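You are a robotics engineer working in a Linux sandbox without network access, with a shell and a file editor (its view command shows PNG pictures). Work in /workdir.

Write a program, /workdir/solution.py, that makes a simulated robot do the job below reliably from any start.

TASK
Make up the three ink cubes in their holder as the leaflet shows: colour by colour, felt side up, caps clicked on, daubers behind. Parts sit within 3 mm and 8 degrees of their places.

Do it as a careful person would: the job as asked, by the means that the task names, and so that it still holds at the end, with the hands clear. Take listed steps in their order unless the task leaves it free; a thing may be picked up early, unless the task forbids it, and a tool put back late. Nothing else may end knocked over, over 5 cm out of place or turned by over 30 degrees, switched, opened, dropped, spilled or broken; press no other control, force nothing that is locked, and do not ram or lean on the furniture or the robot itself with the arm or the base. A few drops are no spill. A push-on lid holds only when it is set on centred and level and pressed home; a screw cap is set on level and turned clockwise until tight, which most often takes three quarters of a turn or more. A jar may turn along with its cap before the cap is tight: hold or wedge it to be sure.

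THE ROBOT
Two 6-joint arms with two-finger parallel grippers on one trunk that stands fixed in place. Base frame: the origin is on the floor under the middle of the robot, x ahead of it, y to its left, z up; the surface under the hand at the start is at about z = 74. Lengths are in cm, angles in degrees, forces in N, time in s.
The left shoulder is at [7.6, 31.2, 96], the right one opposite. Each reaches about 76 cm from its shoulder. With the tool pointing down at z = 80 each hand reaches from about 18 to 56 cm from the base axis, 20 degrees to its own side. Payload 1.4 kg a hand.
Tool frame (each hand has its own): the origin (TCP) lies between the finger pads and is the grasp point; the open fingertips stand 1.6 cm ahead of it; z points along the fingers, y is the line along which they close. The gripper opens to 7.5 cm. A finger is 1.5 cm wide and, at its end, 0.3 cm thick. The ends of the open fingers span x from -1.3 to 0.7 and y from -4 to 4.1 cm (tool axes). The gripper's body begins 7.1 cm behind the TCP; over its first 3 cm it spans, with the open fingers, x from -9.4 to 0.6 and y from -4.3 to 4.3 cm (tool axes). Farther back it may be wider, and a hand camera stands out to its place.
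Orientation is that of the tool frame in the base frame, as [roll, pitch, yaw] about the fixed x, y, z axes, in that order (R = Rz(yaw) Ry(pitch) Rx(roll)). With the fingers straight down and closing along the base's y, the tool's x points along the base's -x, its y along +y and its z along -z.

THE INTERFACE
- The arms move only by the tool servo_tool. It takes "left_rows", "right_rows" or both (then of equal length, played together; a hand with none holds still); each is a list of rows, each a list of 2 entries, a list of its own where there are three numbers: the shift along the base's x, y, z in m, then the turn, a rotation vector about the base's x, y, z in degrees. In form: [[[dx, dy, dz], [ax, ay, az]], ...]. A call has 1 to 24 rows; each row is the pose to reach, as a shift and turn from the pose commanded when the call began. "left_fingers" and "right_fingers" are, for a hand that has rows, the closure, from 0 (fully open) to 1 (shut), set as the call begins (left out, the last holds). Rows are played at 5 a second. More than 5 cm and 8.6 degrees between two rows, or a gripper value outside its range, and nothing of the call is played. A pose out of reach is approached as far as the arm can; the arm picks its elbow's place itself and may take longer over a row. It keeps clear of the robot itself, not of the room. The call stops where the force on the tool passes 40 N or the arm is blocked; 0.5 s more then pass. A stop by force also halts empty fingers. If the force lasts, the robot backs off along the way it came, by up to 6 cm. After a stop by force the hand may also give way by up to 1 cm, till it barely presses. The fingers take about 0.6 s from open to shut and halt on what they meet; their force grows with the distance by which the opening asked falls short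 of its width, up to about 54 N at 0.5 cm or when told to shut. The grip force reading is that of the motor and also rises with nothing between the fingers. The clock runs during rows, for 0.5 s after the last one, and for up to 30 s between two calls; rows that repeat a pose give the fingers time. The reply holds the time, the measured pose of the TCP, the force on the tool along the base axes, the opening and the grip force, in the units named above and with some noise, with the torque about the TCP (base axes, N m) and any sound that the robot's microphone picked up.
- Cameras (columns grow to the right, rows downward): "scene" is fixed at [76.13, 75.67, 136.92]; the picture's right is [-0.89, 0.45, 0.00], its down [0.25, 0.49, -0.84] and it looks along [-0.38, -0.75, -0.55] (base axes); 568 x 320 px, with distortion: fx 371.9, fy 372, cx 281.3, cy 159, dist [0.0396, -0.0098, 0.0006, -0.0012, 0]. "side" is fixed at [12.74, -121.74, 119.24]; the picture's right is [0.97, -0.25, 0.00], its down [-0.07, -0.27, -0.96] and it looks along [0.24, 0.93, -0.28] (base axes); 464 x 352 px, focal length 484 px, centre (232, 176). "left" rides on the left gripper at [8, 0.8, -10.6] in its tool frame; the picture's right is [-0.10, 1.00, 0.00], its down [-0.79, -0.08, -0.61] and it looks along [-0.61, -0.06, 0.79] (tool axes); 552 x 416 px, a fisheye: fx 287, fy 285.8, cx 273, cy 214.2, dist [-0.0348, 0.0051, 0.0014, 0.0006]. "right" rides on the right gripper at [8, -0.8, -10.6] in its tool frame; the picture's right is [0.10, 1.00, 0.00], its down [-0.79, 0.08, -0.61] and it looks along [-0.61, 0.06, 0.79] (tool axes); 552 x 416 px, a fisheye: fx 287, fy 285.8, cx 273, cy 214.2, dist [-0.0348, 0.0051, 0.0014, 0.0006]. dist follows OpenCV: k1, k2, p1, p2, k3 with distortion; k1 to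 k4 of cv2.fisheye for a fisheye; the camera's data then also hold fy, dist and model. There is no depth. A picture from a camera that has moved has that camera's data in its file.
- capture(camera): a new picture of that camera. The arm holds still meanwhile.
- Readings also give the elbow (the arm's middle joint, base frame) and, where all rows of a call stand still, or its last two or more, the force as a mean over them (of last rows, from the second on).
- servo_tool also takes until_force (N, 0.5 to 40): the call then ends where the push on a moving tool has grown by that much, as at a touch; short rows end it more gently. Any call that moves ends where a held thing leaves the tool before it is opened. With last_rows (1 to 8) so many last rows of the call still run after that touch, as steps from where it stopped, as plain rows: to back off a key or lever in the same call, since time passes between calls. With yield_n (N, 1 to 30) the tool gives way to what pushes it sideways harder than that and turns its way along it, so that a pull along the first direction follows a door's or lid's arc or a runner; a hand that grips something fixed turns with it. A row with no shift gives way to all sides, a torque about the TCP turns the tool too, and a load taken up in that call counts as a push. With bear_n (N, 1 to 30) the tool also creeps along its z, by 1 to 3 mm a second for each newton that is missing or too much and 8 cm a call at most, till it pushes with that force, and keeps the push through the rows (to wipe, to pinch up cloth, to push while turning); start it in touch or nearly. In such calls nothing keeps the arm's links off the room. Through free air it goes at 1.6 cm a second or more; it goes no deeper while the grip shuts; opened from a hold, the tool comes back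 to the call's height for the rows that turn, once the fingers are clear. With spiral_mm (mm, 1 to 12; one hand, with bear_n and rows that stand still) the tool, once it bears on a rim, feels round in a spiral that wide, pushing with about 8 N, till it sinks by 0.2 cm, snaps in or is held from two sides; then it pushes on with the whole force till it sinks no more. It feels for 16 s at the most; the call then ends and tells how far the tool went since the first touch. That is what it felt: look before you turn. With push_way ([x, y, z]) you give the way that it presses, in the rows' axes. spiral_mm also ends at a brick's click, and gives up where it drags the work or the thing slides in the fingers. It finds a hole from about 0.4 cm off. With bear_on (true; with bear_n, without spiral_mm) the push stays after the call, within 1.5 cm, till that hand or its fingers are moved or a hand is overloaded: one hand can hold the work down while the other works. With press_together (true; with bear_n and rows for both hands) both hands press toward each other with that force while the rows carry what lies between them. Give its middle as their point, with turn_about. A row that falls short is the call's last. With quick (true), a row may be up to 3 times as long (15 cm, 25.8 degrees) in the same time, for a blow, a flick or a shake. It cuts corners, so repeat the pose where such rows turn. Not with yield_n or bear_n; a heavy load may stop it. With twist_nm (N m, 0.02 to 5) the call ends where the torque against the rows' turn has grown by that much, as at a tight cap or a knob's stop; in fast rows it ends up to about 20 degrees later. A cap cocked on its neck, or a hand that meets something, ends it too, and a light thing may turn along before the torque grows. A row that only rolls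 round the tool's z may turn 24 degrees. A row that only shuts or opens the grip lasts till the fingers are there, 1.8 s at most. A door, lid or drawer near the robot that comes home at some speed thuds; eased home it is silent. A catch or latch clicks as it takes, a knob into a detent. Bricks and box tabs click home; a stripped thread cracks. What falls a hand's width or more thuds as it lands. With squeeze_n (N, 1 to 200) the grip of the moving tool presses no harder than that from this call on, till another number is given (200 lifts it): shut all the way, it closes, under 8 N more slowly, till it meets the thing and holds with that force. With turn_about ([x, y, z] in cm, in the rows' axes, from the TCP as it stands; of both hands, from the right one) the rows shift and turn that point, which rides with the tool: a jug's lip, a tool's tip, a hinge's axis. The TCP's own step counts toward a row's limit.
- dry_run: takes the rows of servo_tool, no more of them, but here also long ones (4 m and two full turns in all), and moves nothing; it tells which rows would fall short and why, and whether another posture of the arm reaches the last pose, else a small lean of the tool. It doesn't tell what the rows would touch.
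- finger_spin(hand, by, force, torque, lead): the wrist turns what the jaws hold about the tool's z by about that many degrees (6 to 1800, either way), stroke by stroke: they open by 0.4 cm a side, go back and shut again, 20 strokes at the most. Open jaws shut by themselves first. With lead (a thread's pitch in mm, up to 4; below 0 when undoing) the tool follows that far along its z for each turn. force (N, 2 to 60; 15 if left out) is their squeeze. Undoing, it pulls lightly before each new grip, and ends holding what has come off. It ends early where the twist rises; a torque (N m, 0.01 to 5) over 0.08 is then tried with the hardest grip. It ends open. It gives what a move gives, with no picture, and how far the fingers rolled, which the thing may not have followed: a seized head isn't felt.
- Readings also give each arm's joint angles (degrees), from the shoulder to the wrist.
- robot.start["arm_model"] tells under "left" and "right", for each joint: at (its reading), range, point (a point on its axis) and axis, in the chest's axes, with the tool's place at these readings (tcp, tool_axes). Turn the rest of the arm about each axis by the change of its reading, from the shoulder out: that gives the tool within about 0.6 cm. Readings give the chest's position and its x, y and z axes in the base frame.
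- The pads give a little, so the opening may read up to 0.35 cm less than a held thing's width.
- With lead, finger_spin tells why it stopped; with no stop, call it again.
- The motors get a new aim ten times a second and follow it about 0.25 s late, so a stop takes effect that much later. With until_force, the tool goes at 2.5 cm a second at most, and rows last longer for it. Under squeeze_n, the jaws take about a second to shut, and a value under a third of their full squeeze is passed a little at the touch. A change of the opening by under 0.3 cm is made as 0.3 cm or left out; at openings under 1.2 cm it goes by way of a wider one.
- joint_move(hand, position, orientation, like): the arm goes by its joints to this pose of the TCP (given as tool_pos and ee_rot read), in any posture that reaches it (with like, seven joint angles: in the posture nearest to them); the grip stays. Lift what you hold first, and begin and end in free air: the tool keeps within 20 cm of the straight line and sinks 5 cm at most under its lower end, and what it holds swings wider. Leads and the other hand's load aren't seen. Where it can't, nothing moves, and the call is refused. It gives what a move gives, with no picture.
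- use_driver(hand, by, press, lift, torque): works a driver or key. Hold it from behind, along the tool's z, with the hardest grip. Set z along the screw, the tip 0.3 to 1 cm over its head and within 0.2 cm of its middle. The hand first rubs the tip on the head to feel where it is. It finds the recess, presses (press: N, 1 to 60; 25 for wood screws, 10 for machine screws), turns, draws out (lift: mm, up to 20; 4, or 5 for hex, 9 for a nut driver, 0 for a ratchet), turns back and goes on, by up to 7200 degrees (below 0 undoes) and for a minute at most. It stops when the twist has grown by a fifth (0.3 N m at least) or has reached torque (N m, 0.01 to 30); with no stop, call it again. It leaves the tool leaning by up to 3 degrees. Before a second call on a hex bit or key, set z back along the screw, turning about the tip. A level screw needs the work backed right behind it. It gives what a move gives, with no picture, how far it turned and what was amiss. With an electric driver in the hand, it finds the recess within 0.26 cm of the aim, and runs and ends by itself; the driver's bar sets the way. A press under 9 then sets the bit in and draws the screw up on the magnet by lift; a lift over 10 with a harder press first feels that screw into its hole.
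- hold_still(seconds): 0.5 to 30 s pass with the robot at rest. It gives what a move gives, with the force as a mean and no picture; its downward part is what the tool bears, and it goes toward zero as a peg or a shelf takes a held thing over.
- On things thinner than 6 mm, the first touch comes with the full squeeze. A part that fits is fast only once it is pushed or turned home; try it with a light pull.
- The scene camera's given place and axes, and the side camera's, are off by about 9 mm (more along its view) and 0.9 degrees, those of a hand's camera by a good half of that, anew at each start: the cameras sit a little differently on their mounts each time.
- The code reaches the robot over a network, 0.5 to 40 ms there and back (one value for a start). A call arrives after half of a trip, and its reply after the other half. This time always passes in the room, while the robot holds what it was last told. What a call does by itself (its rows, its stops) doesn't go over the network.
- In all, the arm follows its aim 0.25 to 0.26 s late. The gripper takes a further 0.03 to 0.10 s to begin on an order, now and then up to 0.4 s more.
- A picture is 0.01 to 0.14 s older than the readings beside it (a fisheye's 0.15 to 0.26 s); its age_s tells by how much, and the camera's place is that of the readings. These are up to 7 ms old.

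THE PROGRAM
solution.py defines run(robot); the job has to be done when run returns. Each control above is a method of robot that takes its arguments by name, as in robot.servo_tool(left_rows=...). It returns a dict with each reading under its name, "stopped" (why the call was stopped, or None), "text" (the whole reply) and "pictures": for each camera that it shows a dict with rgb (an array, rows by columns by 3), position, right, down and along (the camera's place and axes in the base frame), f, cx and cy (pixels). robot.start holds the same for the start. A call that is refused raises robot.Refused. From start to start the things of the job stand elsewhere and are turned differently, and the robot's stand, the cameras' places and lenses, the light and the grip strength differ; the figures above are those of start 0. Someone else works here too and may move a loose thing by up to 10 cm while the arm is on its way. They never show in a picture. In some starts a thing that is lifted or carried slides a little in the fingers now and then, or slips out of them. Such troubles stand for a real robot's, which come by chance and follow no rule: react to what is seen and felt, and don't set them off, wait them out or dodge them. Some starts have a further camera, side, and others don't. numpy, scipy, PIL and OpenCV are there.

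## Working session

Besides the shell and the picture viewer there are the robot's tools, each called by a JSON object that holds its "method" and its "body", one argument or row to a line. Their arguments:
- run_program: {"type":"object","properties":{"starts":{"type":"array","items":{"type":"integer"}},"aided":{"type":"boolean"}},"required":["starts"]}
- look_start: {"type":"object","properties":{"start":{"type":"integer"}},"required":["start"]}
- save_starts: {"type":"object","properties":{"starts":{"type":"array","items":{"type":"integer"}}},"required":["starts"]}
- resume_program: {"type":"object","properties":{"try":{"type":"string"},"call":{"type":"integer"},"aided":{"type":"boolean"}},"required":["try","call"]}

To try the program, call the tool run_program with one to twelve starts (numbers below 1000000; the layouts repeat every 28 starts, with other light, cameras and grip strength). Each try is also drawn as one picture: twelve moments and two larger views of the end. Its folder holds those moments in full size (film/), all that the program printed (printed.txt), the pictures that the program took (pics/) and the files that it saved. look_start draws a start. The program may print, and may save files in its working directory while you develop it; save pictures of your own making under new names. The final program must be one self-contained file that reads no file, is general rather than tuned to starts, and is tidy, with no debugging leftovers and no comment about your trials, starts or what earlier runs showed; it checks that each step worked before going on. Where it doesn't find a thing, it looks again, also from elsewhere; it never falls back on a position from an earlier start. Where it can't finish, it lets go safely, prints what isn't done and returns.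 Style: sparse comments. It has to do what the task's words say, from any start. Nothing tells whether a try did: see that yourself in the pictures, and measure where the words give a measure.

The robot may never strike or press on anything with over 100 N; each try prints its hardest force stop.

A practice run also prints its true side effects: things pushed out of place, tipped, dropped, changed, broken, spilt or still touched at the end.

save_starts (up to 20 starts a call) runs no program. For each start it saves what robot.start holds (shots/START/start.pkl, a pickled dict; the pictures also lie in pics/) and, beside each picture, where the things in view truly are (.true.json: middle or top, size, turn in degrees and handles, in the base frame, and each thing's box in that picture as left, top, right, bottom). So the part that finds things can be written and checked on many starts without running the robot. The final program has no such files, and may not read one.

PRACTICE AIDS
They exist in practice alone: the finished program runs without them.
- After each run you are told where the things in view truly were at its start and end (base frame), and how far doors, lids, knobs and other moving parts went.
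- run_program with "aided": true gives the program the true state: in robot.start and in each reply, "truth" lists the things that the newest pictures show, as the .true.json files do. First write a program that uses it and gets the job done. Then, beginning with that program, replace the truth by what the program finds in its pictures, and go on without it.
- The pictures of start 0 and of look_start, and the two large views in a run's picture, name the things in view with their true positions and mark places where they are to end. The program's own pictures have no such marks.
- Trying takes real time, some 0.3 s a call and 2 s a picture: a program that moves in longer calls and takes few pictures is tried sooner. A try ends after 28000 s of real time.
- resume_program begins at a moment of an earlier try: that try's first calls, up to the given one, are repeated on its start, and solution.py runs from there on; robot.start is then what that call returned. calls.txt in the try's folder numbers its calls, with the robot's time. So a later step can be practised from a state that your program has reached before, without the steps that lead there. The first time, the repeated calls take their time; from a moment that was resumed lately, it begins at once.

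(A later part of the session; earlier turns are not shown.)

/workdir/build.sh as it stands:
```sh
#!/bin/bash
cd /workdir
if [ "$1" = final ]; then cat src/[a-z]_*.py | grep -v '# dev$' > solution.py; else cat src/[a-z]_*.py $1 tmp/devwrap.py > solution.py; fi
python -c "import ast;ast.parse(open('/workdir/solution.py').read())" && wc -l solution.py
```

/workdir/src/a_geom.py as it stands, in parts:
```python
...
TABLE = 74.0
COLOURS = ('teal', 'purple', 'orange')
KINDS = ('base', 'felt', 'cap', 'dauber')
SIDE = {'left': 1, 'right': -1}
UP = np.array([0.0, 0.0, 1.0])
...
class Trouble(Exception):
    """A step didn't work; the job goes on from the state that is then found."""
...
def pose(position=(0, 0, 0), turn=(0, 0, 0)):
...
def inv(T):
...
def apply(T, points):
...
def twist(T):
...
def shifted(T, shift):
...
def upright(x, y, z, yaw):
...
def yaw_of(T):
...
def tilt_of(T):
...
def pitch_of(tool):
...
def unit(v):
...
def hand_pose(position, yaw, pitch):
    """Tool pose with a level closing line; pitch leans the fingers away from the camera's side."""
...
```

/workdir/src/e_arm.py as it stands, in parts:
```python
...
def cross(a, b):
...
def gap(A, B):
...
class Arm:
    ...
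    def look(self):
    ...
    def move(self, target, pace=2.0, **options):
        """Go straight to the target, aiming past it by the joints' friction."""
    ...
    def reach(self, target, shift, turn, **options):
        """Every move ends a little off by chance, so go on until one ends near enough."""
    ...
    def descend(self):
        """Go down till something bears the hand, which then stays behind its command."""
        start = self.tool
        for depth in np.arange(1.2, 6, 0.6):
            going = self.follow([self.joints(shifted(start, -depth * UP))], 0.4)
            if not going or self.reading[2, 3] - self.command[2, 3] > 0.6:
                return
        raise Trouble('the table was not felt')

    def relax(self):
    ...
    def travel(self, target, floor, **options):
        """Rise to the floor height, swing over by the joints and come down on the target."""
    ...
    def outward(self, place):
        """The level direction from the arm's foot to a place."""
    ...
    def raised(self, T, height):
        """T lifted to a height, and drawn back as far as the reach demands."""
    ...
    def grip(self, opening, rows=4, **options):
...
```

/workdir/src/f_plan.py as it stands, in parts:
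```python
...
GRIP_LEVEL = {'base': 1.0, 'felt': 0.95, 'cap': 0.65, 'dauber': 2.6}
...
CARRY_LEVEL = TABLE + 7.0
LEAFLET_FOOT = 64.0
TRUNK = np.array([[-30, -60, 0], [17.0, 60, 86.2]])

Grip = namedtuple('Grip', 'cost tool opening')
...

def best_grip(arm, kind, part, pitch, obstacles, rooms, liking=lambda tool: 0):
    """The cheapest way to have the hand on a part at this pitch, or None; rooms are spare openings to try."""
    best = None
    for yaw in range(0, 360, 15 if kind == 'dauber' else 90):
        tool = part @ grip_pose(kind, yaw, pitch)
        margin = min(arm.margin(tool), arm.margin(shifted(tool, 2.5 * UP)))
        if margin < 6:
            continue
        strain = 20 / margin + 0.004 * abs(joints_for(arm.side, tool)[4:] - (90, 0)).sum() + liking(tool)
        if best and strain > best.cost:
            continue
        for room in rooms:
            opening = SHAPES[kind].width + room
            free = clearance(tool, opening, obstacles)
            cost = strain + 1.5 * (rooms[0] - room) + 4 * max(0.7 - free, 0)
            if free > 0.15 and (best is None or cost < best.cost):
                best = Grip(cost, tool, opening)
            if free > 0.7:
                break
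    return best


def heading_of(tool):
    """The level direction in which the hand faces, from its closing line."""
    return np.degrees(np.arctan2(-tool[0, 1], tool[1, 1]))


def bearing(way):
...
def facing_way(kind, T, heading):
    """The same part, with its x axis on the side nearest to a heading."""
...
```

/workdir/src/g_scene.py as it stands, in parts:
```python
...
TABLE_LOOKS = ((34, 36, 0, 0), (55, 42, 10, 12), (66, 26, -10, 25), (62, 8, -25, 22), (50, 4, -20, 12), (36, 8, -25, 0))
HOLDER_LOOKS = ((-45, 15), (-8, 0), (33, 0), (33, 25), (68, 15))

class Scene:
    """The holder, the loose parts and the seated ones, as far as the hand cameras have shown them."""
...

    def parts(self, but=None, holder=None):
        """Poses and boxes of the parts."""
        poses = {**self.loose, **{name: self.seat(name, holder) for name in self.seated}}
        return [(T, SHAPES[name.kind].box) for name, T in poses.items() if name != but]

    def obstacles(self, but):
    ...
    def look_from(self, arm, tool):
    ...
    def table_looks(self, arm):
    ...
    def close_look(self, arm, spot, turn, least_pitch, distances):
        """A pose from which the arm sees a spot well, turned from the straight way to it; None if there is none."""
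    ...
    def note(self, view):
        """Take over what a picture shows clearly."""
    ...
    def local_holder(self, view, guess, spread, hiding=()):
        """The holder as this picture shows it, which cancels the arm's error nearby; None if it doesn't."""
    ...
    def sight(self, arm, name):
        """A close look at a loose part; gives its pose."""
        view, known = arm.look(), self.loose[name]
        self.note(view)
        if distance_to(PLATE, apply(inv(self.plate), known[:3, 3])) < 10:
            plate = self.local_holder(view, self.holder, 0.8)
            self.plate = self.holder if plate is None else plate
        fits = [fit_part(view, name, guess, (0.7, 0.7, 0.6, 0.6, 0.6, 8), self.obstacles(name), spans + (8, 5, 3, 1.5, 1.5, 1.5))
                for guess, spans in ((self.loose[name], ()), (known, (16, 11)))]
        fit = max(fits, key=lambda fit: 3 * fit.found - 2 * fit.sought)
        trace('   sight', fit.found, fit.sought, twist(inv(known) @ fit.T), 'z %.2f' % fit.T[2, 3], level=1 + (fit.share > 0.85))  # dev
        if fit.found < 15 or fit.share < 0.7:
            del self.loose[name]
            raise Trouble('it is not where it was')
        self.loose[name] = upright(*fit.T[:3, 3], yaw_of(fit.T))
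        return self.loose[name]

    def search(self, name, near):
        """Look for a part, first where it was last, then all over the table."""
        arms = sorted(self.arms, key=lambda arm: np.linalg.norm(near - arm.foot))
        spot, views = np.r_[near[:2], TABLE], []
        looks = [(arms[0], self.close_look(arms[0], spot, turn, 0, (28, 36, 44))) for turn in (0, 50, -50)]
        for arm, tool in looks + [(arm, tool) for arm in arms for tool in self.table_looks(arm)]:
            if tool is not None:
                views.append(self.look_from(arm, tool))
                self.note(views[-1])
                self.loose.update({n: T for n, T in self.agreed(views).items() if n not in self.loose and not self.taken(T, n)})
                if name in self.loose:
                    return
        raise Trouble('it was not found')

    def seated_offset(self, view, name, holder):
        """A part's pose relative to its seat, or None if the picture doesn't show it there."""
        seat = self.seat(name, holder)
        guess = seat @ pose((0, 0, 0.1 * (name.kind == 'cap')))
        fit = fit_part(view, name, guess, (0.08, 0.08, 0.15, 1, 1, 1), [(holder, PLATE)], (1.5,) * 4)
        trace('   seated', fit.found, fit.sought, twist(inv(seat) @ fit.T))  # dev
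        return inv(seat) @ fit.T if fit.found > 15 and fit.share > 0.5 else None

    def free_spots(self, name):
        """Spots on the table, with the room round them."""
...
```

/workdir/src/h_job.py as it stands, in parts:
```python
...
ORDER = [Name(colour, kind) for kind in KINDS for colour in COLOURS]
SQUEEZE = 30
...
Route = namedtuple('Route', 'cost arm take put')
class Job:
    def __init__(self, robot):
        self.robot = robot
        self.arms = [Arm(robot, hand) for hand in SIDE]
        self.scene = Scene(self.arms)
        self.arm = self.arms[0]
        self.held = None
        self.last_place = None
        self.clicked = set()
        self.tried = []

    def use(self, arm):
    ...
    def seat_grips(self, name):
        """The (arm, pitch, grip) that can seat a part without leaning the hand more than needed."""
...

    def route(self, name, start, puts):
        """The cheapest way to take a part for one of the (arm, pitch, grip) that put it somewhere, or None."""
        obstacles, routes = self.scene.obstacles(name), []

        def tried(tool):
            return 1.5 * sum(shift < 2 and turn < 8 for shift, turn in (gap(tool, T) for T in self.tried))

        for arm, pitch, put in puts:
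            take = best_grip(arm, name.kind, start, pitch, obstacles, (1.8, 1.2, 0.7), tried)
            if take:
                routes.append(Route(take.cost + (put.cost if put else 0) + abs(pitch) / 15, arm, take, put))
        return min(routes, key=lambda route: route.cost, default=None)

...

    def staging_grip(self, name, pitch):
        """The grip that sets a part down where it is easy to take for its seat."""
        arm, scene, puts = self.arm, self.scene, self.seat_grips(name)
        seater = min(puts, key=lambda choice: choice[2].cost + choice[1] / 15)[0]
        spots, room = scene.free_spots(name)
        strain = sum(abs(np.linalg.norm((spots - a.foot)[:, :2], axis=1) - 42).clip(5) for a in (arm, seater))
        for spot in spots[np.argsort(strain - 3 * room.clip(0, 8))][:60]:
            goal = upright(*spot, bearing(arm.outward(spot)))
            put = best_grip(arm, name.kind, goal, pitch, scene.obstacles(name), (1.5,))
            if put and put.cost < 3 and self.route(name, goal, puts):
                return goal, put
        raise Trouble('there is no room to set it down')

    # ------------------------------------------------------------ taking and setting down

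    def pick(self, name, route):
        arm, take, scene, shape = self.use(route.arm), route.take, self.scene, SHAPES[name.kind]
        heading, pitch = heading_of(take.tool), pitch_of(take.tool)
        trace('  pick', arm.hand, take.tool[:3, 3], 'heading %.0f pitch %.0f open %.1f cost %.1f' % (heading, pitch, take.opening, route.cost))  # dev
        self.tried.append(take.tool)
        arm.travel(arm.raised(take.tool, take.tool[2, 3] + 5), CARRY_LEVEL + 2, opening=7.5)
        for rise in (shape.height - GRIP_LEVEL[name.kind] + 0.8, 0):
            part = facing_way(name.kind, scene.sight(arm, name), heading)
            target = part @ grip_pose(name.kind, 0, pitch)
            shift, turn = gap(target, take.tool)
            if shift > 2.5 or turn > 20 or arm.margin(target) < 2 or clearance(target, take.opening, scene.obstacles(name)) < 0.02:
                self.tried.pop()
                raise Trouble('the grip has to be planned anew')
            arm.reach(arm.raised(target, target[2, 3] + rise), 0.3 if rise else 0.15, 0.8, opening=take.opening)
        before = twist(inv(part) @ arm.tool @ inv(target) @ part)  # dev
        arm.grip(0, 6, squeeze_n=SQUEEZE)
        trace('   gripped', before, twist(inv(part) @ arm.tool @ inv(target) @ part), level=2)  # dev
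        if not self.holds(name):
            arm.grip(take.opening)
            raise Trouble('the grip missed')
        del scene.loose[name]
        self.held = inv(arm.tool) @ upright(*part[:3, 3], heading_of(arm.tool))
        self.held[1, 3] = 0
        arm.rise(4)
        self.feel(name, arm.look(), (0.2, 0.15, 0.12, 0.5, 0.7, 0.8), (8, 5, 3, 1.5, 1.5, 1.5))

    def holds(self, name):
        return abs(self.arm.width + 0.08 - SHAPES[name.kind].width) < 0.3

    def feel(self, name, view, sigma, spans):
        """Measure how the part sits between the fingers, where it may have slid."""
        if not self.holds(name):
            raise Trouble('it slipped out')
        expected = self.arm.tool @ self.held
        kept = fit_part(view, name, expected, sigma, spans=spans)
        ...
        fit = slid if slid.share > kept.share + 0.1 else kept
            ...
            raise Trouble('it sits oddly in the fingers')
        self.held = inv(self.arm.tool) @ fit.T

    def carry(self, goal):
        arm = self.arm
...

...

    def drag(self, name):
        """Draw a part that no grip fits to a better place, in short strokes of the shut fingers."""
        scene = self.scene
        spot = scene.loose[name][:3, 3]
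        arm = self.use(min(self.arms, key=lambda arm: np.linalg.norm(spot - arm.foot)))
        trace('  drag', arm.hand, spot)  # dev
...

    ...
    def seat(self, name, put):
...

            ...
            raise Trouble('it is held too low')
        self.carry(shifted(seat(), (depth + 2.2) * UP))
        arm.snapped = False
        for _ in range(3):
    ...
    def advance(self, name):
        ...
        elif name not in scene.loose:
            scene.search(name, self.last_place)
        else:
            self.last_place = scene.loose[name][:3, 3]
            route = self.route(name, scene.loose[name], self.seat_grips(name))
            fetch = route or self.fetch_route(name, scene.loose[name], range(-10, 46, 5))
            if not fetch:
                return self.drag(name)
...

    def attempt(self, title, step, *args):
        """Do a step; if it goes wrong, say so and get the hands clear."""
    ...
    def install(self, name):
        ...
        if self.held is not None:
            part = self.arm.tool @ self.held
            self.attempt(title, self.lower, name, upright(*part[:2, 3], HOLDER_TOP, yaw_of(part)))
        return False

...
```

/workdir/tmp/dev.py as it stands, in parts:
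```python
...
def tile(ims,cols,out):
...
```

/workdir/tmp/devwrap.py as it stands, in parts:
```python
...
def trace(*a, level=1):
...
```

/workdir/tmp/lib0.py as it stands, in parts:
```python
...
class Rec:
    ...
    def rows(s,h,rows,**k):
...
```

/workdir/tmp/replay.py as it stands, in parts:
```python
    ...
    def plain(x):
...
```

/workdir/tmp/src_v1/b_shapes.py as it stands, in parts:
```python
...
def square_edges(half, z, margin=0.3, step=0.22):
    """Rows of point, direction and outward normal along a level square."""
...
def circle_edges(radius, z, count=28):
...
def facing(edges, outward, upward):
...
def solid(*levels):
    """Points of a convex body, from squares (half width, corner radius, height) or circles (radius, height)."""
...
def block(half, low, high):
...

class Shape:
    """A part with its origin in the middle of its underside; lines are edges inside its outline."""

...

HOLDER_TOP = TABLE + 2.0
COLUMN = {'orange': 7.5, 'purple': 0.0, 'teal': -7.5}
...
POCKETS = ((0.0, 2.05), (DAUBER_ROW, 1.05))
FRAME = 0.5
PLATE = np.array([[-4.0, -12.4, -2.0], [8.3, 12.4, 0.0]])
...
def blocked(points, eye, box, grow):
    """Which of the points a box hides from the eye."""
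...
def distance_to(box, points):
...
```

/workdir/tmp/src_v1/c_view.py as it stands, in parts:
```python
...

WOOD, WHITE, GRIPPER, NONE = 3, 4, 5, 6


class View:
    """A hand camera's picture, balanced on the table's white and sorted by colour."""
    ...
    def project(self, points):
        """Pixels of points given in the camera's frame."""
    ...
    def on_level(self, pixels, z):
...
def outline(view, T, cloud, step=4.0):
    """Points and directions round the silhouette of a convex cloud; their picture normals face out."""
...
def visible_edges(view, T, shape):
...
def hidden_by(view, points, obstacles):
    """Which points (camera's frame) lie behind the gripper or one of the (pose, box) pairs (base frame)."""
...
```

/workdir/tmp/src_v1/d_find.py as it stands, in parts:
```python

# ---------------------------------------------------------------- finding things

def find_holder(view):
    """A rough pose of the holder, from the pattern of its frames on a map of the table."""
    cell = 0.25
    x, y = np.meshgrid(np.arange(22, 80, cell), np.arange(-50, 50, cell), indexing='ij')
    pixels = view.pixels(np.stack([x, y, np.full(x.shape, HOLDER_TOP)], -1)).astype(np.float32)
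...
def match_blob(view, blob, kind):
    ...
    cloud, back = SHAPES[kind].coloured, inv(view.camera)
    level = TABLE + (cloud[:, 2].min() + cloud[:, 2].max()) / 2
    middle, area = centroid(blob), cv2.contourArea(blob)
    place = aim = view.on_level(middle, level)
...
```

View /workdir/tmp/a.png

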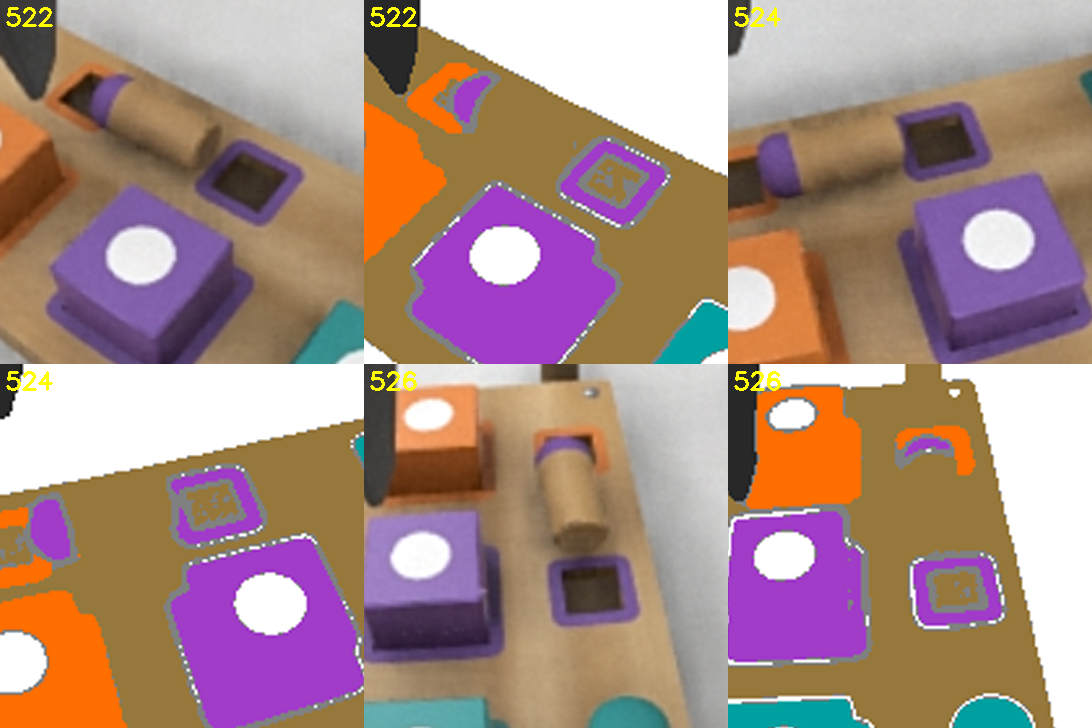

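```bash
cd /workdir && cp -r src tmp/src_v2 && python - <<'E'
def sub(f,a,b,n=1):
    s=open(f).read(); assert s.count(a)==n,(f,a,s.count(a)); open(f,'w').write(s.replace(a,b))
sub('src/c_view.py',"WOOD, WHITE, GRIPPER, NONE = 3, 4, 5, 6\n\n\n","")
sub('src/a_geom.py',"KINDS = (","WOOD, WHITE, GRIPPER, NONE = 3, 4, 5, 6\nKINDS = (")
f='src/b_shapes.py'
s=open(f).read()
a=s.index("class Shape:"); b=s.index("HOLDER_TOP =")
s=s[:a]+'''def skin(ring, half, height):
    """Rows of point, direction and normal all over a box or a cylinder."""
    sides = [ring(half, z) for z in np.arange(0.25, height, 0.5)]
    ends = [facing(ring(r, z), 0, up) for z, up in ((0, -1), (height, 1)) for r in np.arange(0.3, half, 0.5)]
    return np.vstack(sides + ends)


def box_skin(half, height):
    return skin(lambda r, z: square_edges(r, z, 0.25, 0.55), half, height)


def round_skin(radius, height):
    return skin(lambda r, z: circle_edges(r, z, int(12 * r)), radius, height)


class Shape:
    """A part with its origin in the middle of its underside; lines are edges inside its outline."""

    def __init__(self, width, height, pieces, lines, skin, plain=lambda points: np.zeros(len(points), bool), coloured=None):
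        self.width, self.height, self.pieces, self.lines = width, height, pieces, lines
        self.skin, self.plain = skin, plain(skin[:, :3])
        self.coloured = np.vstack(pieces) if coloured is None else coloured
        self.middle = (self.coloured.min(0) + self.coloured.max(0)) / 2
        self.box = block(width / 2, 0, height)


DAUBER_DOME = ((1.1, 4.18), (0.85, 4.6), (0.55, 4.7), (0.1, 4.8))
SHAPES = {
    'base': Shape(4.0, 2.1, [solid((2.0, 0.24, 0.07), (2.0, 0.24, 1.6)), solid((1.71, 0, 1.6), (1.71, 0, 2.04), (1.5, 0, 2.1))],
                  facing(square_edges(1.44, 2.1), -1, -0.12), box_skin(2.0, 1.7)),
    'felt': Shape(2.8, 1.5, [solid((1.4, 0.12, 0.58), (1.4, 0.12, 1.4), (1.3, 0.12, 1.5))],
                  np.zeros((0, 9)), box_skin(1.4, 1.5), lambda points: points[:, 2] < 0.58),
    'cap': Shape(4.0, 1.6, [solid((2.0, 0.23, -0.03), (2.0, 0.23, 1.54), (1.89, 0.23, 1.65))],
                 facing(circle_edges(0.99, 1.64), 0, 1), box_skin(2.0, 1.64),
                 lambda points: np.linalg.norm(points - 1.64 * UP, axis=1) < 0.99),
    'dauber': Shape(2.2, 4.8, [solid((0.89, 0), (0.99, 0.1), (0.99, 3.3)), solid((1.1, 3.19), *DAUBER_DOME)],
                    facing(circle_edges(1.1, 3.61, 36), 1, -0.3), round_skin(1.0, 4.6), lambda points: points[:, 2] < 3.6,
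                    solid((1.1, 3.61), *DAUBER_DOME)),
}

'''+s[b:]
open(f,'w').write(s)
sub('src/d_find.py',"    level = TABLE + (cloud[:, 2].min() + cloud[:, 2].max()) / 2\n","    level = TABLE + SHAPES[kind].middle[2]\n")
open('src/d_find.py','a').write('''

class Clues:
    """What a picture says for or against a part in some pose; stray marks the unexplained pixels of its colour."""

    def __init__(self, view, name, stray, obstacles):
        self.view, self.shape, self.obstacles = view, SHAPES[name.kind], obstacles
        other = WOOD if name.kind == 'dauber' else WHITE
        paints = [np.select([view.label >= GRIPPER, view.label == label], [0, gain], -1)
                  for label, gain in ((COLOURS.index(name.colour), 0.4 + 0.6 * stray), (other, 0.6))]
        self.paints = cv2.GaussianBlur(np.dstack(paints).astype(np.float32), (0, 0), 1)
        light = cv2.GaussianBlur(view.light, (0, 0), 1)
        slopes = np.array(np.gradient(light, axis=(1, 0))) / (np.linalg.norm(light, axis=2, keepdims=True) + 0.03)
        angles = np.arange(8) * np.pi / 8
        contrast = np.dstack([np.linalg.norm(np.cos(a) * slopes[0] + np.sin(a) * slopes[1], axis=2) for a in angles])
        edges = np.clip((contrast - 2 * np.roll(contrast, 4, 2) - 0.015) / 0.06, 0, 1).astype(np.float32)
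        self.edges = ndimage.gaussian_filter(edges, (1.2, 1.2, 0))

    def support(self, centre, poses):
        """Scores of the edges and of the colours for poses near a centre, and how many points each rests on."""
        view, shape, back = self.view, self.shape, inv(self.view.camera)
        T, poses = back @ centre, back @ poses

        def seen(rows):
            return ~hidden_by(view, apply(T, rows[:, :3]), self.obstacles)

        def read(image, rows, layers):
            pixels = view.project(rows[:, :3] @ poses[:, :3, :3].transpose(0, 2, 1) + poses[:, None, :3, 3])
            x, y = np.clip(np.rint(pixels).astype(int), 0, view.size - 1).transpose(2, 0, 1)
            return image[y, x, layers]

        edges = visible_edges(view, T, shape)
        edges = edges[seen(edges)]
        normals = view.normals(apply(T, edges[:, :3]), edges[:, 3:] @ T[:3, :3].T)[1]
        bins = np.rint(np.arctan2(normals[:, 1], normals[:, 0]) / np.pi * 8).astype(int) % 8
        weights = (unit(inv(T)[:3, 3] - shape.skin[:, :3]) * shape.skin[:, 6:]).sum(1)
        front = (weights > 0) & seen(shape.skin)
        return np.array([(read(self.edges, edges, bins) - 0.3).sum(1),
                         read(self.paints, shape.skin[front], shape.plain[front].astype(int)) @ weights[front]])


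def fit_fallen(clues, kind, spot):
    """The score and pose of a part that may rest any way up near a spot, by a random search that narrows."""
    shape, dice = SHAPES[kind], np.random.default_rng(0)
    rests = [(0, 0)] if kind == 'dauber' else [(tilt, yaw) for tilt in (0, 180) for yaw in range(0, 90, 15)]
    rests += [(90, yaw) for yaw in range(0, 360, 15)]

    def climb(T, shift, turn):
        poses = np.tile(T, (200, 1, 1))
        poses[1:, :3, :3] = Rotation.from_rotvec(dice.normal(0, turn, (199, 3)), degrees=True).as_matrix() @ T[:3, :3]
        poses[1:, :3, 3] = apply(T, shape.middle) + dice.normal(0, shift, (199, 3)) - poses[1:, :3, :3] @ shape.middle
        scores = sum(clue.support(T, poses).sum(0) for clue in clues)
        return scores.max(), poses[scores.argmax()]

    found = [(0, upright(*spot, yaw) @ pose(turn=(0, tilt, 0)) @ pose(-shape.middle)) for tilt, yaw in rests]
    for count, shift, turn in SEARCH:
        found = sorted((climb(T, shift, turn) for _, T in found[:count]), key=lambda fit: -fit[0])
    trace('      fits', *('%.0f/%.0f' % (s, tilt_of(T)) for s, T in found), sum(clue.support(found[0][1], found[0][1][None]) for clue in clues)[:, 0])  # dev
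    return found[0]
''')
sub('src/d_find.py',"# ---------------------------------------------------------------- finding things\n","""# ---------------------------------------------------------------- finding things

# how many candidates go on, and how far they are shifted and turned at random
SEARCH = ((36, 1.2, 0), (36, 0.6, 2), (36, 0.3, 5), (24, 0.2, 7), (16, 0.15, 6), (12, 0.12, 4), (8, 0.08, 3), (6, 0.05, 2))

""")

f='src/f_plan.py'
sub(f,"def best_grip(arm, kind, part, pitch, obstacles, rooms, liking=lambda tool: 0):","def best_grip(arm, kind, part, pitch, obstacles, rooms, liking=lambda tool: 0, yaws=None):")
sub(f,"    for yaw in range(0, 360, 15 if kind == 'dauber' else 90):","    for yaw in yaws or range(0, 360, 15 if kind == 'dauber' else 90):")
sub(f,'''def heading_of(tool):''','''def landing(pitch):
    """For the hand's pitch on the upright part: the least quarter turns at which the part can be put down,
    the hand's pitch then, and the tilt that is left."""
    for face in (0, 90, -90, 180, -180):
        lean = np.clip(pitch - face, *LEANS)
        if abs(pitch - face - lean) < 16:
            return face, lean, abs(pitch - face - lean)


def stands(T):
    return tilt_of(T) < 12 and T[2, 3] < TABLE + 0.9


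def heading_of(tool):''')
sub(f,"LEAFLET_FOOT = 64.0\n","LEAFLET_FOOT = 64.0\nLEANS = (-38, 44)\n")

f='src/g_scene.py'
s=open(f).read()
a=s.index("    def search("); b=s.index("    def seated_offset(")
s=s[:a]+'''    def stray(self, view, name):
        """Which pixels of a part's colour neither the frames nor the other parts account for."""
        mask = (view.label == COLOURS.index(name.colour)).astype(np.uint8)
        pixels = np.argwhere(mask)[:, ::-1]
        flat = apply(inv(self.holder), view.on_level(pixels, HOLDER_TOP))[:, :2]
        known = np.any([abs(abs(flat - (row, COLUMN[name.colour])).max(1) - half - FRAME / 2) < FRAME for row, half in POCKETS], 0)
        for other, T in self.poses().items():
            if other != name and other.colour == name.colour:
                known |= blocked(apply(inv(T), view.on_level(pixels, TABLE)), apply(inv(T), view.camera[:3, 3]),
                                 SHAPES[other.kind].box, 0.2 if other in self.seated else 0.7)
        mask[pixels[known, 1], pixels[known, 0]] = 0
        return cv2.morphologyEx(mask, cv2.MORPH_OPEN, np.ones((3, 3)))

    def near_holder(self, spot, distance):
        return distance_to(PLATE, apply(inv(self.holder), np.r_[spot[:2], HOLDER_TOP])) <= distance

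    def aligned_look(self, arm, tool, spot):
        view = self.look_from(arm, tool)
        plate = self.local_holder(view, self.holder, 0.8) if self.near_holder(spot, 10) else None
        if plate is not None:
            view.camera = self.holder @ inv(plate) @ view.camera
        return view

    def nearest_arm(self, spot):
        return min(self.arms, key=lambda arm: np.linalg.norm(spot - arm.foot))

    def locate(self, name, spot):
        """Look at a spot from three sides; True if the part is there, whichever way up."""
        arm, spot = self.nearest_arm(spot), np.r_[spot[:2], TABLE + 1.5 + 2 * self.near_holder(spot, 0)]
        tools = [self.close_look(arm, spot, turn, 0, (20, 25, 32, 40)) for turn in (-55, 0, 55)]
        views = [self.aligned_look(arm, tool, spot) for tool in tools if tool is not None]
        self.plate = self.holder
        obstacles = self.obstacles(name) + [(pose((50, 0, TABLE)), block(90, -10, -0.4))]
        if not views:
            return False
        score, T = fit_fallen([Clues(view, name, self.stray(view, name), obstacles) for view in views], name.kind, spot)
        trace('   locate', spot, len(views), 'score %.0f' % score, apply(T, SHAPES[name.kind].height / 2 * UP), 'axis', T[:3, 2], 'yaw %.0f' % yaw_of(T))  # dev
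        if score > FOUND[name.kind] * len(views):
            self.loose[name] = upright(*T[:2, 3], TABLE, yaw_of(T)) if stands(T) else T
        return name in self.loose

    def search(self, name, near):
        """Look for a part, first where it was last, then all over the table."""
        first, tried = self.nearest_arm(near), []
        looks = [(first, self.close_look(first, np.r_[near[:2], TABLE], 0, 0, (30, 38, 46)))]
        looks += [(arm, tool) for arm in sorted(self.arms, key=lambda arm: arm is not first) for tool in self.table_looks(arm)]
        for arm, tool in looks:
            if tool is None:
                continue
            view = self.aligned_look(arm, tool, near)
            _, _, stats, middles = cv2.connectedComponentsWithStats(self.stray(view, name))
            spots = view.on_level(middles[1:], TABLE + 1.5)
            sizes = stats[1:, cv2.CC_STAT_AREA] * (np.linalg.norm(spots - view.camera[:3, 3], axis=1) / view.focal[0]) ** 2
            spots = [spot for spot, size in zip(spots, sizes) if size > 0.6 and 12 < spot[0] < 82 and abs(spot[1]) < 62]
            spots = sorted(spots + [near] * (not tried and self.near_holder(near, 0)),
                           key=lambda spot: np.linalg.norm((spot - near)[:2]) + 12 * (spot is near) + 10 * (spot[0] > LEAFLET_FOOT))
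            trace('   strays', np.array(spots)[:4, :2].ravel() if spots else None)  # dev
            for spot in spots[:2]:
                if all(np.linalg.norm((spot - old)[:2]) > 3 for old in tried):
                    tried.append(spot)
                    if self.locate(name, spot):
                        return
        raise Trouble('it was not found')

'''+s[b:]
open(f,'w').write(s)
sub(f,'''    def parts(self, but=None, holder=None):
        """Poses and boxes of the parts."""
        poses = {**self.loose, **{name: self.seat(name, holder) for name in self.seated}}
        return [(T, SHAPES[name.kind].box) for name, T in poses.items() if name != but]
''','''    def poses(self, holder=None):
        return {**self.loose, **{name: self.seat(name, holder) for name in self.seated}}

    def parts(self, but=None, holder=None):
        """Poses and boxes of the parts."""
        return [(T, SHAPES[name.kind].box) for name, T in self.poses(holder).items() if name != but]
''')
sub(f,"HOLDER_LOOKS =","FOUND = {'base': 25, 'felt': 12, 'cap': 25, 'dauber': 10}\nHOLDER_LOOKS =")
sub(f,"        if distance_to(PLATE, apply(inv(self.plate), known[:3, 3])) < 10:","        if self.near_holder(known[:3, 3], 10):")

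f='src/h_job.py'
s=open(f).read()
a=s.index("    def staging_grip("); b=s.index("    # ------------------------------------------------------------ taking")
s=s[:a]+'''    def staging_grip(self, name, face, pitch):
        """The tool pose that sets a part down where it is easy to take for its seat, or for another quarter turn."""
        arm, scene, puts, obstacles = self.arm, self.scene, self.seat_grips(name), self.scene.obstacles(name)
        seater = min(puts, key=lambda choice: choice[2].cost + choice[1] / 15)[0]
        spots, room = scene.free_spots(name)
        strain = sum(abs(np.linalg.norm((spots - a.foot)[:, :2], axis=1) - 42).clip(5) for a in (arm, seater))
        for spot in spots[np.argsort(strain - 3 * room.clip(0, 8))]:
            goal = upright(*spot, bearing(arm.outward(spot)))
            for yaws in ((90,), (270,)) if face else (None,):
                grips = [best_grip(arm, name.kind, goal, lean, obstacles, (1.5,), yaws=yaws) for lean in (pitch, *LEANS * bool(face))]
                if all(put and put.cost < 4 for put in grips) and (face or self.route(name, goal, puts)):
                    return grips[0].tool
        raise Trouble('there is no room to set it down')

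    def rescue_route(self, name):
        """The way to take a fallen part that gets it nearest to upright."""
        T, shape, obstacles = self.scene.loose[name], SHAPES[name.kind], self.scene.obstacles(name)
        middle, routes = apply(T, (shape.height / 2 - 0.2 * (name.kind == 'base')) * UP), []
        axes = [unit(cross(UP, T[:3, 2]))] if name.kind == 'dauber' else T[:3, :2].T
        yaws = [bearing(axis) + side for axis in axes if abs(axis[2]) < 0.55 for side in (-90, 90)]

        def liking(tool):
            face, _, tilt = landing(pitch_of(inv(T) @ tool))
            return abs(face) / 15 + tilt / 5 + abs(pitch_of(tool)) / 15 + self.retries(tool)

        for rise in (0, 0.3, 0.6, 0.9):
            frame = pose((*middle[:2], max(middle[2] - 0.5, TABLE + 0.5) + rise - GRIP_LEVEL[name.kind]))
            for arm in self.arms:
                for pitch in np.linspace(*LEANS, 15):
                    take = best_grip(arm, name.kind, frame, pitch, obstacles, (2.8, 2, 1.2), liking, yaws)
                    if take:
                        routes.append(Route(take.cost + 3 * rise, arm, take, None))
        if not routes:
            raise Trouble('it lies out of reach')
        return min(routes, key=lambda route: route.cost)

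'''+s[b:]
a=s.index("    def carry("); b=s.index("    def drag(")
s=s[:a]+'''    def rescue(self, name):
        """Take a part that has fallen over or lies on the holder."""
        _, arm, take, _ = self.rescue_route(name)
        self.use(arm)
        self.tried.append(take.tool)
        part = self.scene.loose.pop(name)
        trace('  rescue', arm.hand, take.tool[:3, 3], 'heading %.0f pitch %.0f open %.1f' % (heading_of(take.tool), pitch_of(take.tool), take.opening), np.array(landing(pitch_of(inv(part) @ take.tool))))  # dev
        arm.travel(arm.raised(take.tool, take.tool[2, 3] + 3.5), CARRY_LEVEL + 3, opening=take.opening)
        arm.reach(take.tool, 0.25, 1.5)
        self.close(name, take.opening)
        self.held = inv(arm.tool) @ part
        arm.rise(4)

    def above(self, name, tool, level):
        """The tool pose shifted so that the held part's lowest point is at a level."""
        return shifted(tool, (level - apply(tool @ self.held, np.vstack(SHAPES[name.kind].pieces))[:, 2].min()) * UP)

    def carry(self, name, tool):
        self.arm.travel(tool, self.above(name, tool, CARRY_LEVEL)[2, 3])

    def lower(self, name):
        """Put the held part on what is under it and let go."""
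        self.arm.descend()
        part = self.arm.tool @ self.held
        trace('   lowered', part[:3, 3], 'tilt %.1f' % tilt_of(part))  # dev
        self.release(name, 1.5)
        self.last_place = apply(part, SHAPES[name.kind].middle)
        if self.sure and stands(part):
            self.scene.loose[name] = upright(*part[:2, 3], TABLE, yaw_of(part))

    def release(self, name, room):
        arm = self.arm
        arm.relax()
        arm.grip(SHAPES[name.kind].width + room)
        self.held = None
        arm.rise(4)

    def set_down(self, name):
        for _ in range(3):
            tool = self.staging_grip(name, *landing(pitch_of(inv(self.held)))[:2])
            trace('  set down', self.arm.hand, tool[:3, 3], 'heading %.0f pitch %.0f' % (heading_of(tool), pitch_of(tool)))  # dev
            self.carry(name, self.above(name, tool, TABLE + 5.5))
            self.scene.note(self.arm.look())
            self.scene.loose.pop(name, None)
            spot = apply(tool @ self.held, SHAPES[name.kind].height / 2 * UP)
            if all(distance_to(box, apply(inv(T), spot)) > 3 for T, box in self.scene.obstacles(name)):
                self.arm.move(self.above(name, tool, TABLE + 2))
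                return self.lower(name)
        raise Trouble('there is no room to set it down')

'''+s[b:]
open(f,'w').write(s)
sub(f,'''        obstacles, routes = self.scene.obstacles(name), []

        def tried(tool):
            return 1.5 * sum(shift < 2 and turn < 8 for shift, turn in (gap(tool, T) for T in self.tried))

''','''        obstacles, routes = self.scene.obstacles(name), []
''')
sub(f,"(1.8, 1.2, 0.7), tried)","(1.8, 1.2, 0.7), self.retries)")
sub(f,'''    def route(self, name''','''    def retries(self, tool):
        """The cost of a grip for being like those that were tried before."""
        return 1.5 * sum(shift < 2 and turn < 8 for shift, turn in (gap(tool, T) for T in self.tried))

    def route(self, name''')
sub(f,'''        before = twist(inv(part) @ arm.tool @ inv(target) @ part)  # dev
        arm.grip(0, 6, squeeze_n=SQUEEZE)
        trace('   gripped', before, twist(inv(part) @ arm.tool @ inv(target) @ part), level=2)  # dev
        if not self.holds(name):
            arm.grip(take.opening)
            raise Trouble('the grip missed')
''','''        self.close(name, take.opening)
''')
sub(f,'''    def holds(self, name):''','''    def close(self, name, opening):
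        self.sure = False
        self.arm.grip(0, 6, squeeze_n=SQUEEZE)
        if not self.holds(name):
            self.arm.grip(opening)
            raise Trouble('the grip missed')

    def holds(self, name):''')
sub(f,"        self.held = inv(self.arm.tool) @ fit.T\n","        self.held, self.sure = inv(self.arm.tool) @ fit.T, True\n")
sub(f,"        self.held = None\n        self.last_place = None\n","        self.held, self.sure = None, False\n        self.last_place = None\n")
sub(f,"        self.carry(shifted(seat(), (depth + 2.2) * UP))\n","        self.carry(name, shifted(seat(), (depth + 2.2) * UP) @ inv(self.held))\n")
sub(f,'''            scene.search(name, self.last_place)
        else:
''','''            scene.search(name, self.last_place)
        elif not stands(scene.loose[name]):
            self.last_place = apply(scene.loose[name], SHAPES[name.kind].middle)
            self.rescue(name)
        else:
''')
sub(f,'''            part = self.arm.tool @ self.held
            self.attempt(title, self.lower, name, upright(*part[:2, 3], HOLDER_TOP, yaw_of(part)))
''','''            self.attempt(title, self.lower, name)
''')
sub(f,"arm = self.use(min(self.arms, key=lambda arm: np.linalg.norm(spot - arm.foot)))","arm = self.use(scene.nearest_arm(spot))")
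sub('src/e_arm.py',"np.arange(1.2, 6, 0.6)","np.arange(1.2, 10, 0.6)")
open('tmp/exp_drop.py','w').write('''

# experiment: let parts go in the air, to practise the recovery
_dice = np.random.default_rng()
_seat, _install = Job.seat, Job.install
def _truth(job, name):
    key = {'base': 'cube base', 'felt': 'felt insert', 'cap': 'cube cap', 'dauber': 'ink dauber'}[name.kind]
    for _, _, r in _LOG[::-1][:12]:
        for t in r.get('truth', []):
            if t['name'] == name.colour + ' ' + key: return t['centre'], t['yaw'], t['tilt']
_locate = Scene.locate
def locate(self, name, spot):
    ok = _locate(self, name, spot); trace('   TRUTH', _truth(None, name), ok); return ok
Scene.locate = locate
def seat(self, name, put):
    if name in self.todo:
        self.todo.remove(name); arm = self.arm; mode = _dice.choice(MODES)
        goal = facing_way(name.kind, self.scene.seat(name), heading_of(put.tool))
        if mode == 'seat':
            tool = shifted(goal, np.r_[_dice.normal(0, 0.3, 2), _dice.uniform(2.2, 5.5)]) @ inv(self.held)
        elif mode == 'holder':
            tool = shifted(goal, np.r_[_dice.uniform(-3, 3), _dice.uniform(-5, 5), 5.5]) @ inv(self.held)
        else:
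            tool = shifted(self.staging_grip(name, 0, 10), 6 * UP)
            if mode == 'flip':
                pitch = pitch_of(inv(self.held))
                tool = hand_pose(tool[:3, 3] + 6 * UP, heading_of(tool), pitch + 70 if pitch < 15 else pitch - 70)
                tool = max((hand_pose(tool[:3, 3], heading_of(tool) + a, pitch_of(tool)) for a in (0, 80, -80)), key=arm.margin)
        self.carry(name, tool)
        trace('  DROP', mode, (arm.tool @ self.held)[:3, 3])
        arm.grip(arm.width + 0.6)
        raise Trouble('dropped on purpose')
    _seat(self, name, put)
Job.seat = seat
Job.todo = None
def install(self, name):
    if self.todo is None: self.todo = list(ORDER)
    if not _install(self, name): trace('  FAILED', *name); print('FAILED', *name); self.held = None; self.arm.grip(7.5)
    return True
Job.install = install
MODES = ['seat', 'seat', 'holder', 'table', 'flip', 'flip']
''')
E
./build.sh tmp/exp_drop.py
```

```text
1730 solution.py
```

{"method": "run_program", "body": {
  "starts": [23,14],
  "aided": true
}}

```text
start 23: the program ran to its end; ended at 165 s after 81 calls; force stops 0; side effects: none; picture: runs/024_start23/film.png
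truly, at the start (base frame, cm): orange cube base middle [60.1, -8.8, 75.0], turned -8.0 degrees; orange felt insert middle [38.7, -14.9, 74.7], turned 73.0 degrees; orange ink dauber middle [39.5, 18.0, 76.4], turned -95.0 degrees; purple cube base middle [60.5, 12.0, 75.0], turned -158.0 degrees; purple felt insert middle [39.9, 5.3, 74.7], turned 74.0 degrees; purple ink dauber middle [41.2, -29.3, 76.4], turned 47.0 degrees; teal cube base middle [38.9, -3.8, 75.0], turned 178.0 degrees; teal felt insert middle [56.9, -23.1, 74.7], turned -145.0 degrees; teal ink dauber middle [51.1, -22.6, 76.4], turned -82.0 degrees; orange cube cap middle [50.9, 12.3, 74.8], turned -126.0 degrees; purple cube cap middle [42.7, -21.9, 74.8], turned -58.0 degrees; teal cube cap middle [50.0, 21.1, 74.8], turned -100.0 degrees
truly, at the end (base frame, cm): orange cube base middle [60.1, -8.8, 75.0], turned -8.0 degrees; orange felt insert middle [38.7, -14.9, 74.7], turned 73.0 degrees; orange ink dauber middle [39.5, 18.0, 76.4], turned -95.0 degrees; purple cube base middle [60.5, 12.0, 75.0], turned -158.0 degrees; purple felt insert middle [39.9, 5.3, 74.7], turned 74.0 degrees; purple ink dauber middle [41.2, -29.3, 76.4], turned 47.0 degrees; teal cube base middle [44.7, -11.7, 77.1], turned 143.0 degrees; teal felt insert middle [56.9, -23.1, 74.7], turned -145.0 degrees; teal ink dauber middle [51.1, -22.6, 76.4], turned -82.0 degrees; orange cube cap middle [50.9, 12.3, 74.8], turned -126.0 degrees; purple cube cap middle [42.7, -21.9, 74.8], turned -58.0 degrees; teal cube cap middle [50.0, 21.1, 74.8], turned -100.0 degrees; ink cube leaflet middle [79.4, -7.4, 87.3], turned -96.0 degrees
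teal base: dropped on purpose
Traceback (most recent call last):
  File "solution.py", line 1726, in run
    try: _run(rec)
         ~~~~^^^^^
  File "solution.py", line 1661, in run
    Job(robot).work()
    ~~~~~~~~~~~~~~~^^
  File "solution.py", line 1651, in work
    if not self.install(name):
           ~~~~~~~~~~~~^^^^^^
  File "solution.py", line 1699, in install
    if not _install(self, name): trace('  FAILED', *name); print('FAILED', *name); self.held = None; self.arm.grip(7.5)
           ~~~~~~~~^^^^^^^^^^^^
  File "solution.py", line 1635, in install
    self.attempt(title, self.advance, name)
    ~~~~~~~~~~~~^^^^^^^^^^^^^^^^^^^^^^^^^^^
  File "solution.py", line 1624, in attempt
    step(*args)
    ~~~~^^^^^^^
  File "solution.py", line 1607, in advance
    scene.search(name, self.last_place)
    ~~~~~~~~~~~~^^^^^^^^^^^^^^^^^^^^^^^
  File "solution.py", line 1225, in search
    spots = sorted(spots + [near] * (not tried and self.near_holder(near, 0)),
                           ~~~~~~~^~~~~~~~~~~~~~~~~~~~~~~~~~~~~~~~~~~~~~~~~~~
TypeError: can't multiply sequence by non-int of type 'numpy.bool'

calls 82 pics 26 cpu 16

start 14: the program ran to its end; ended at 175 s after 85 calls; force stops 0; side effects: none; picture: runs/024_start14/film.png
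truly, at the start (base frame, cm): orange cube base middle [30.3, -27.3, 75.0], turned 36.0 degrees; orange felt insert middle [50.6, -31.7, 74.7], turned 27.0 degrees; orange ink dauber middle [42.0, 16.0, 76.4], turned -88.0 degrees; purple cube base middle [32.5, -11.3, 75.0], turned 164.0 degrees; purple felt insert middle [60.2, 27.1, 74.7], turned 170.0 degrees; purple ink dauber middle [31.0, -20.0, 76.4], turned -48.0 degrees; teal cube base middle [29.1, 15.4, 75.0], turned 60.0 degrees; teal felt insert middle [61.0, -12.3, 74.7], turned 39.0 degrees; teal ink dauber middle [52.4, -25.7, 76.4], turned -74.0 degrees; orange cube cap middle [50.8, 23.6, 74.8], turned -90.0 degrees; purple cube cap middle [43.1, -25.4, 74.8], turned -77.0 degrees; teal cube cap middle [53.5, 16.2, 74.8], turned -104.0 degrees
truly, at the end (base frame, cm): orange cube base middle [30.3, -27.3, 75.0], turned 36.0 degrees; orange felt insert middle [50.6, -31.7, 74.7], turned 27.0 degrees; orange ink dauber middle [42.0, 16.0, 76.4], turned -88.0 degrees; purple cube base middle [32.5, -11.3, 75.0], turned 164.0 degrees; purple felt insert middle [60.2, 27.1, 74.7], turned 170.0 degrees; purple ink dauber middle [31.0, -20.0, 76.4], turned -48.0 degrees; teal cube base middle [46.7, -12.6, 77.0], turned -1.0 degrees; teal felt insert middle [61.0, -12.3, 74.7], turned 39.0 degrees; teal ink dauber middle [52.4, -25.7, 76.4], turned -74.0 degrees; orange cube cap middle [50.8, 23.6, 74.8], turned -90.0 degrees; purple cube cap middle [43.1, -25.4, 74.8], turned -77.0 degrees; teal cube cap middle [53.5, 16.2, 74.8], turned -104.0 degrees; ink cube leaflet middle [75.0, -8.8, 87.3], turned -89.0 degrees
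teal base: dropped on purpose
Traceback (most recent call last):
  File "solution.py", line 1726, in run
    try: _run(rec)
         ~~~~^^^^^
  File "solution.py", line 1661, in run
    Job(robot).work()
    ~~~~~~~~~~~~~~~^^
  File "solution.py", line 1651, in work
    if not self.install(name):
           ~~~~~~~~~~~~^^^^^^
  File "solution.py", line 1699, in install
    if not _install(self, name): trace('  FAILED', *name); print('FAILED', *name); self.held = None; self.arm.grip(7.5)
           ~~~~~~~~^^^^^^^^^^^^
  File "solution.py", line 1635, in install
    self.attempt(title, self.advance, name)
    ~~~~~~~~~~~~^^^^^^^^^^^^^^^^^^^^^^^^^^^
  File "solution.py", line 1624, in attempt
    step(*args)
    ~~~~^^^^^^^
  File "solution.py", line 1607, in advance
    scene.search(name, self.last_place)
    ~~~~~~~~~~~~^^^^^^^^^^^^^^^^^^^^^^^
  File "solution.py", line 1225, in search
    spots = sorted(spots + [near] * (not tried and self.near_holder(near, 0)),
                           ~~~~~~~^~~~~~~~~~~~~~~~~~~~~~~~~~~~~~~~~~~~~~~~~~~
TypeError: can't multiply sequence by non-int of type 'numpy.bool'

calls 86 pics 26 cpu 17
```

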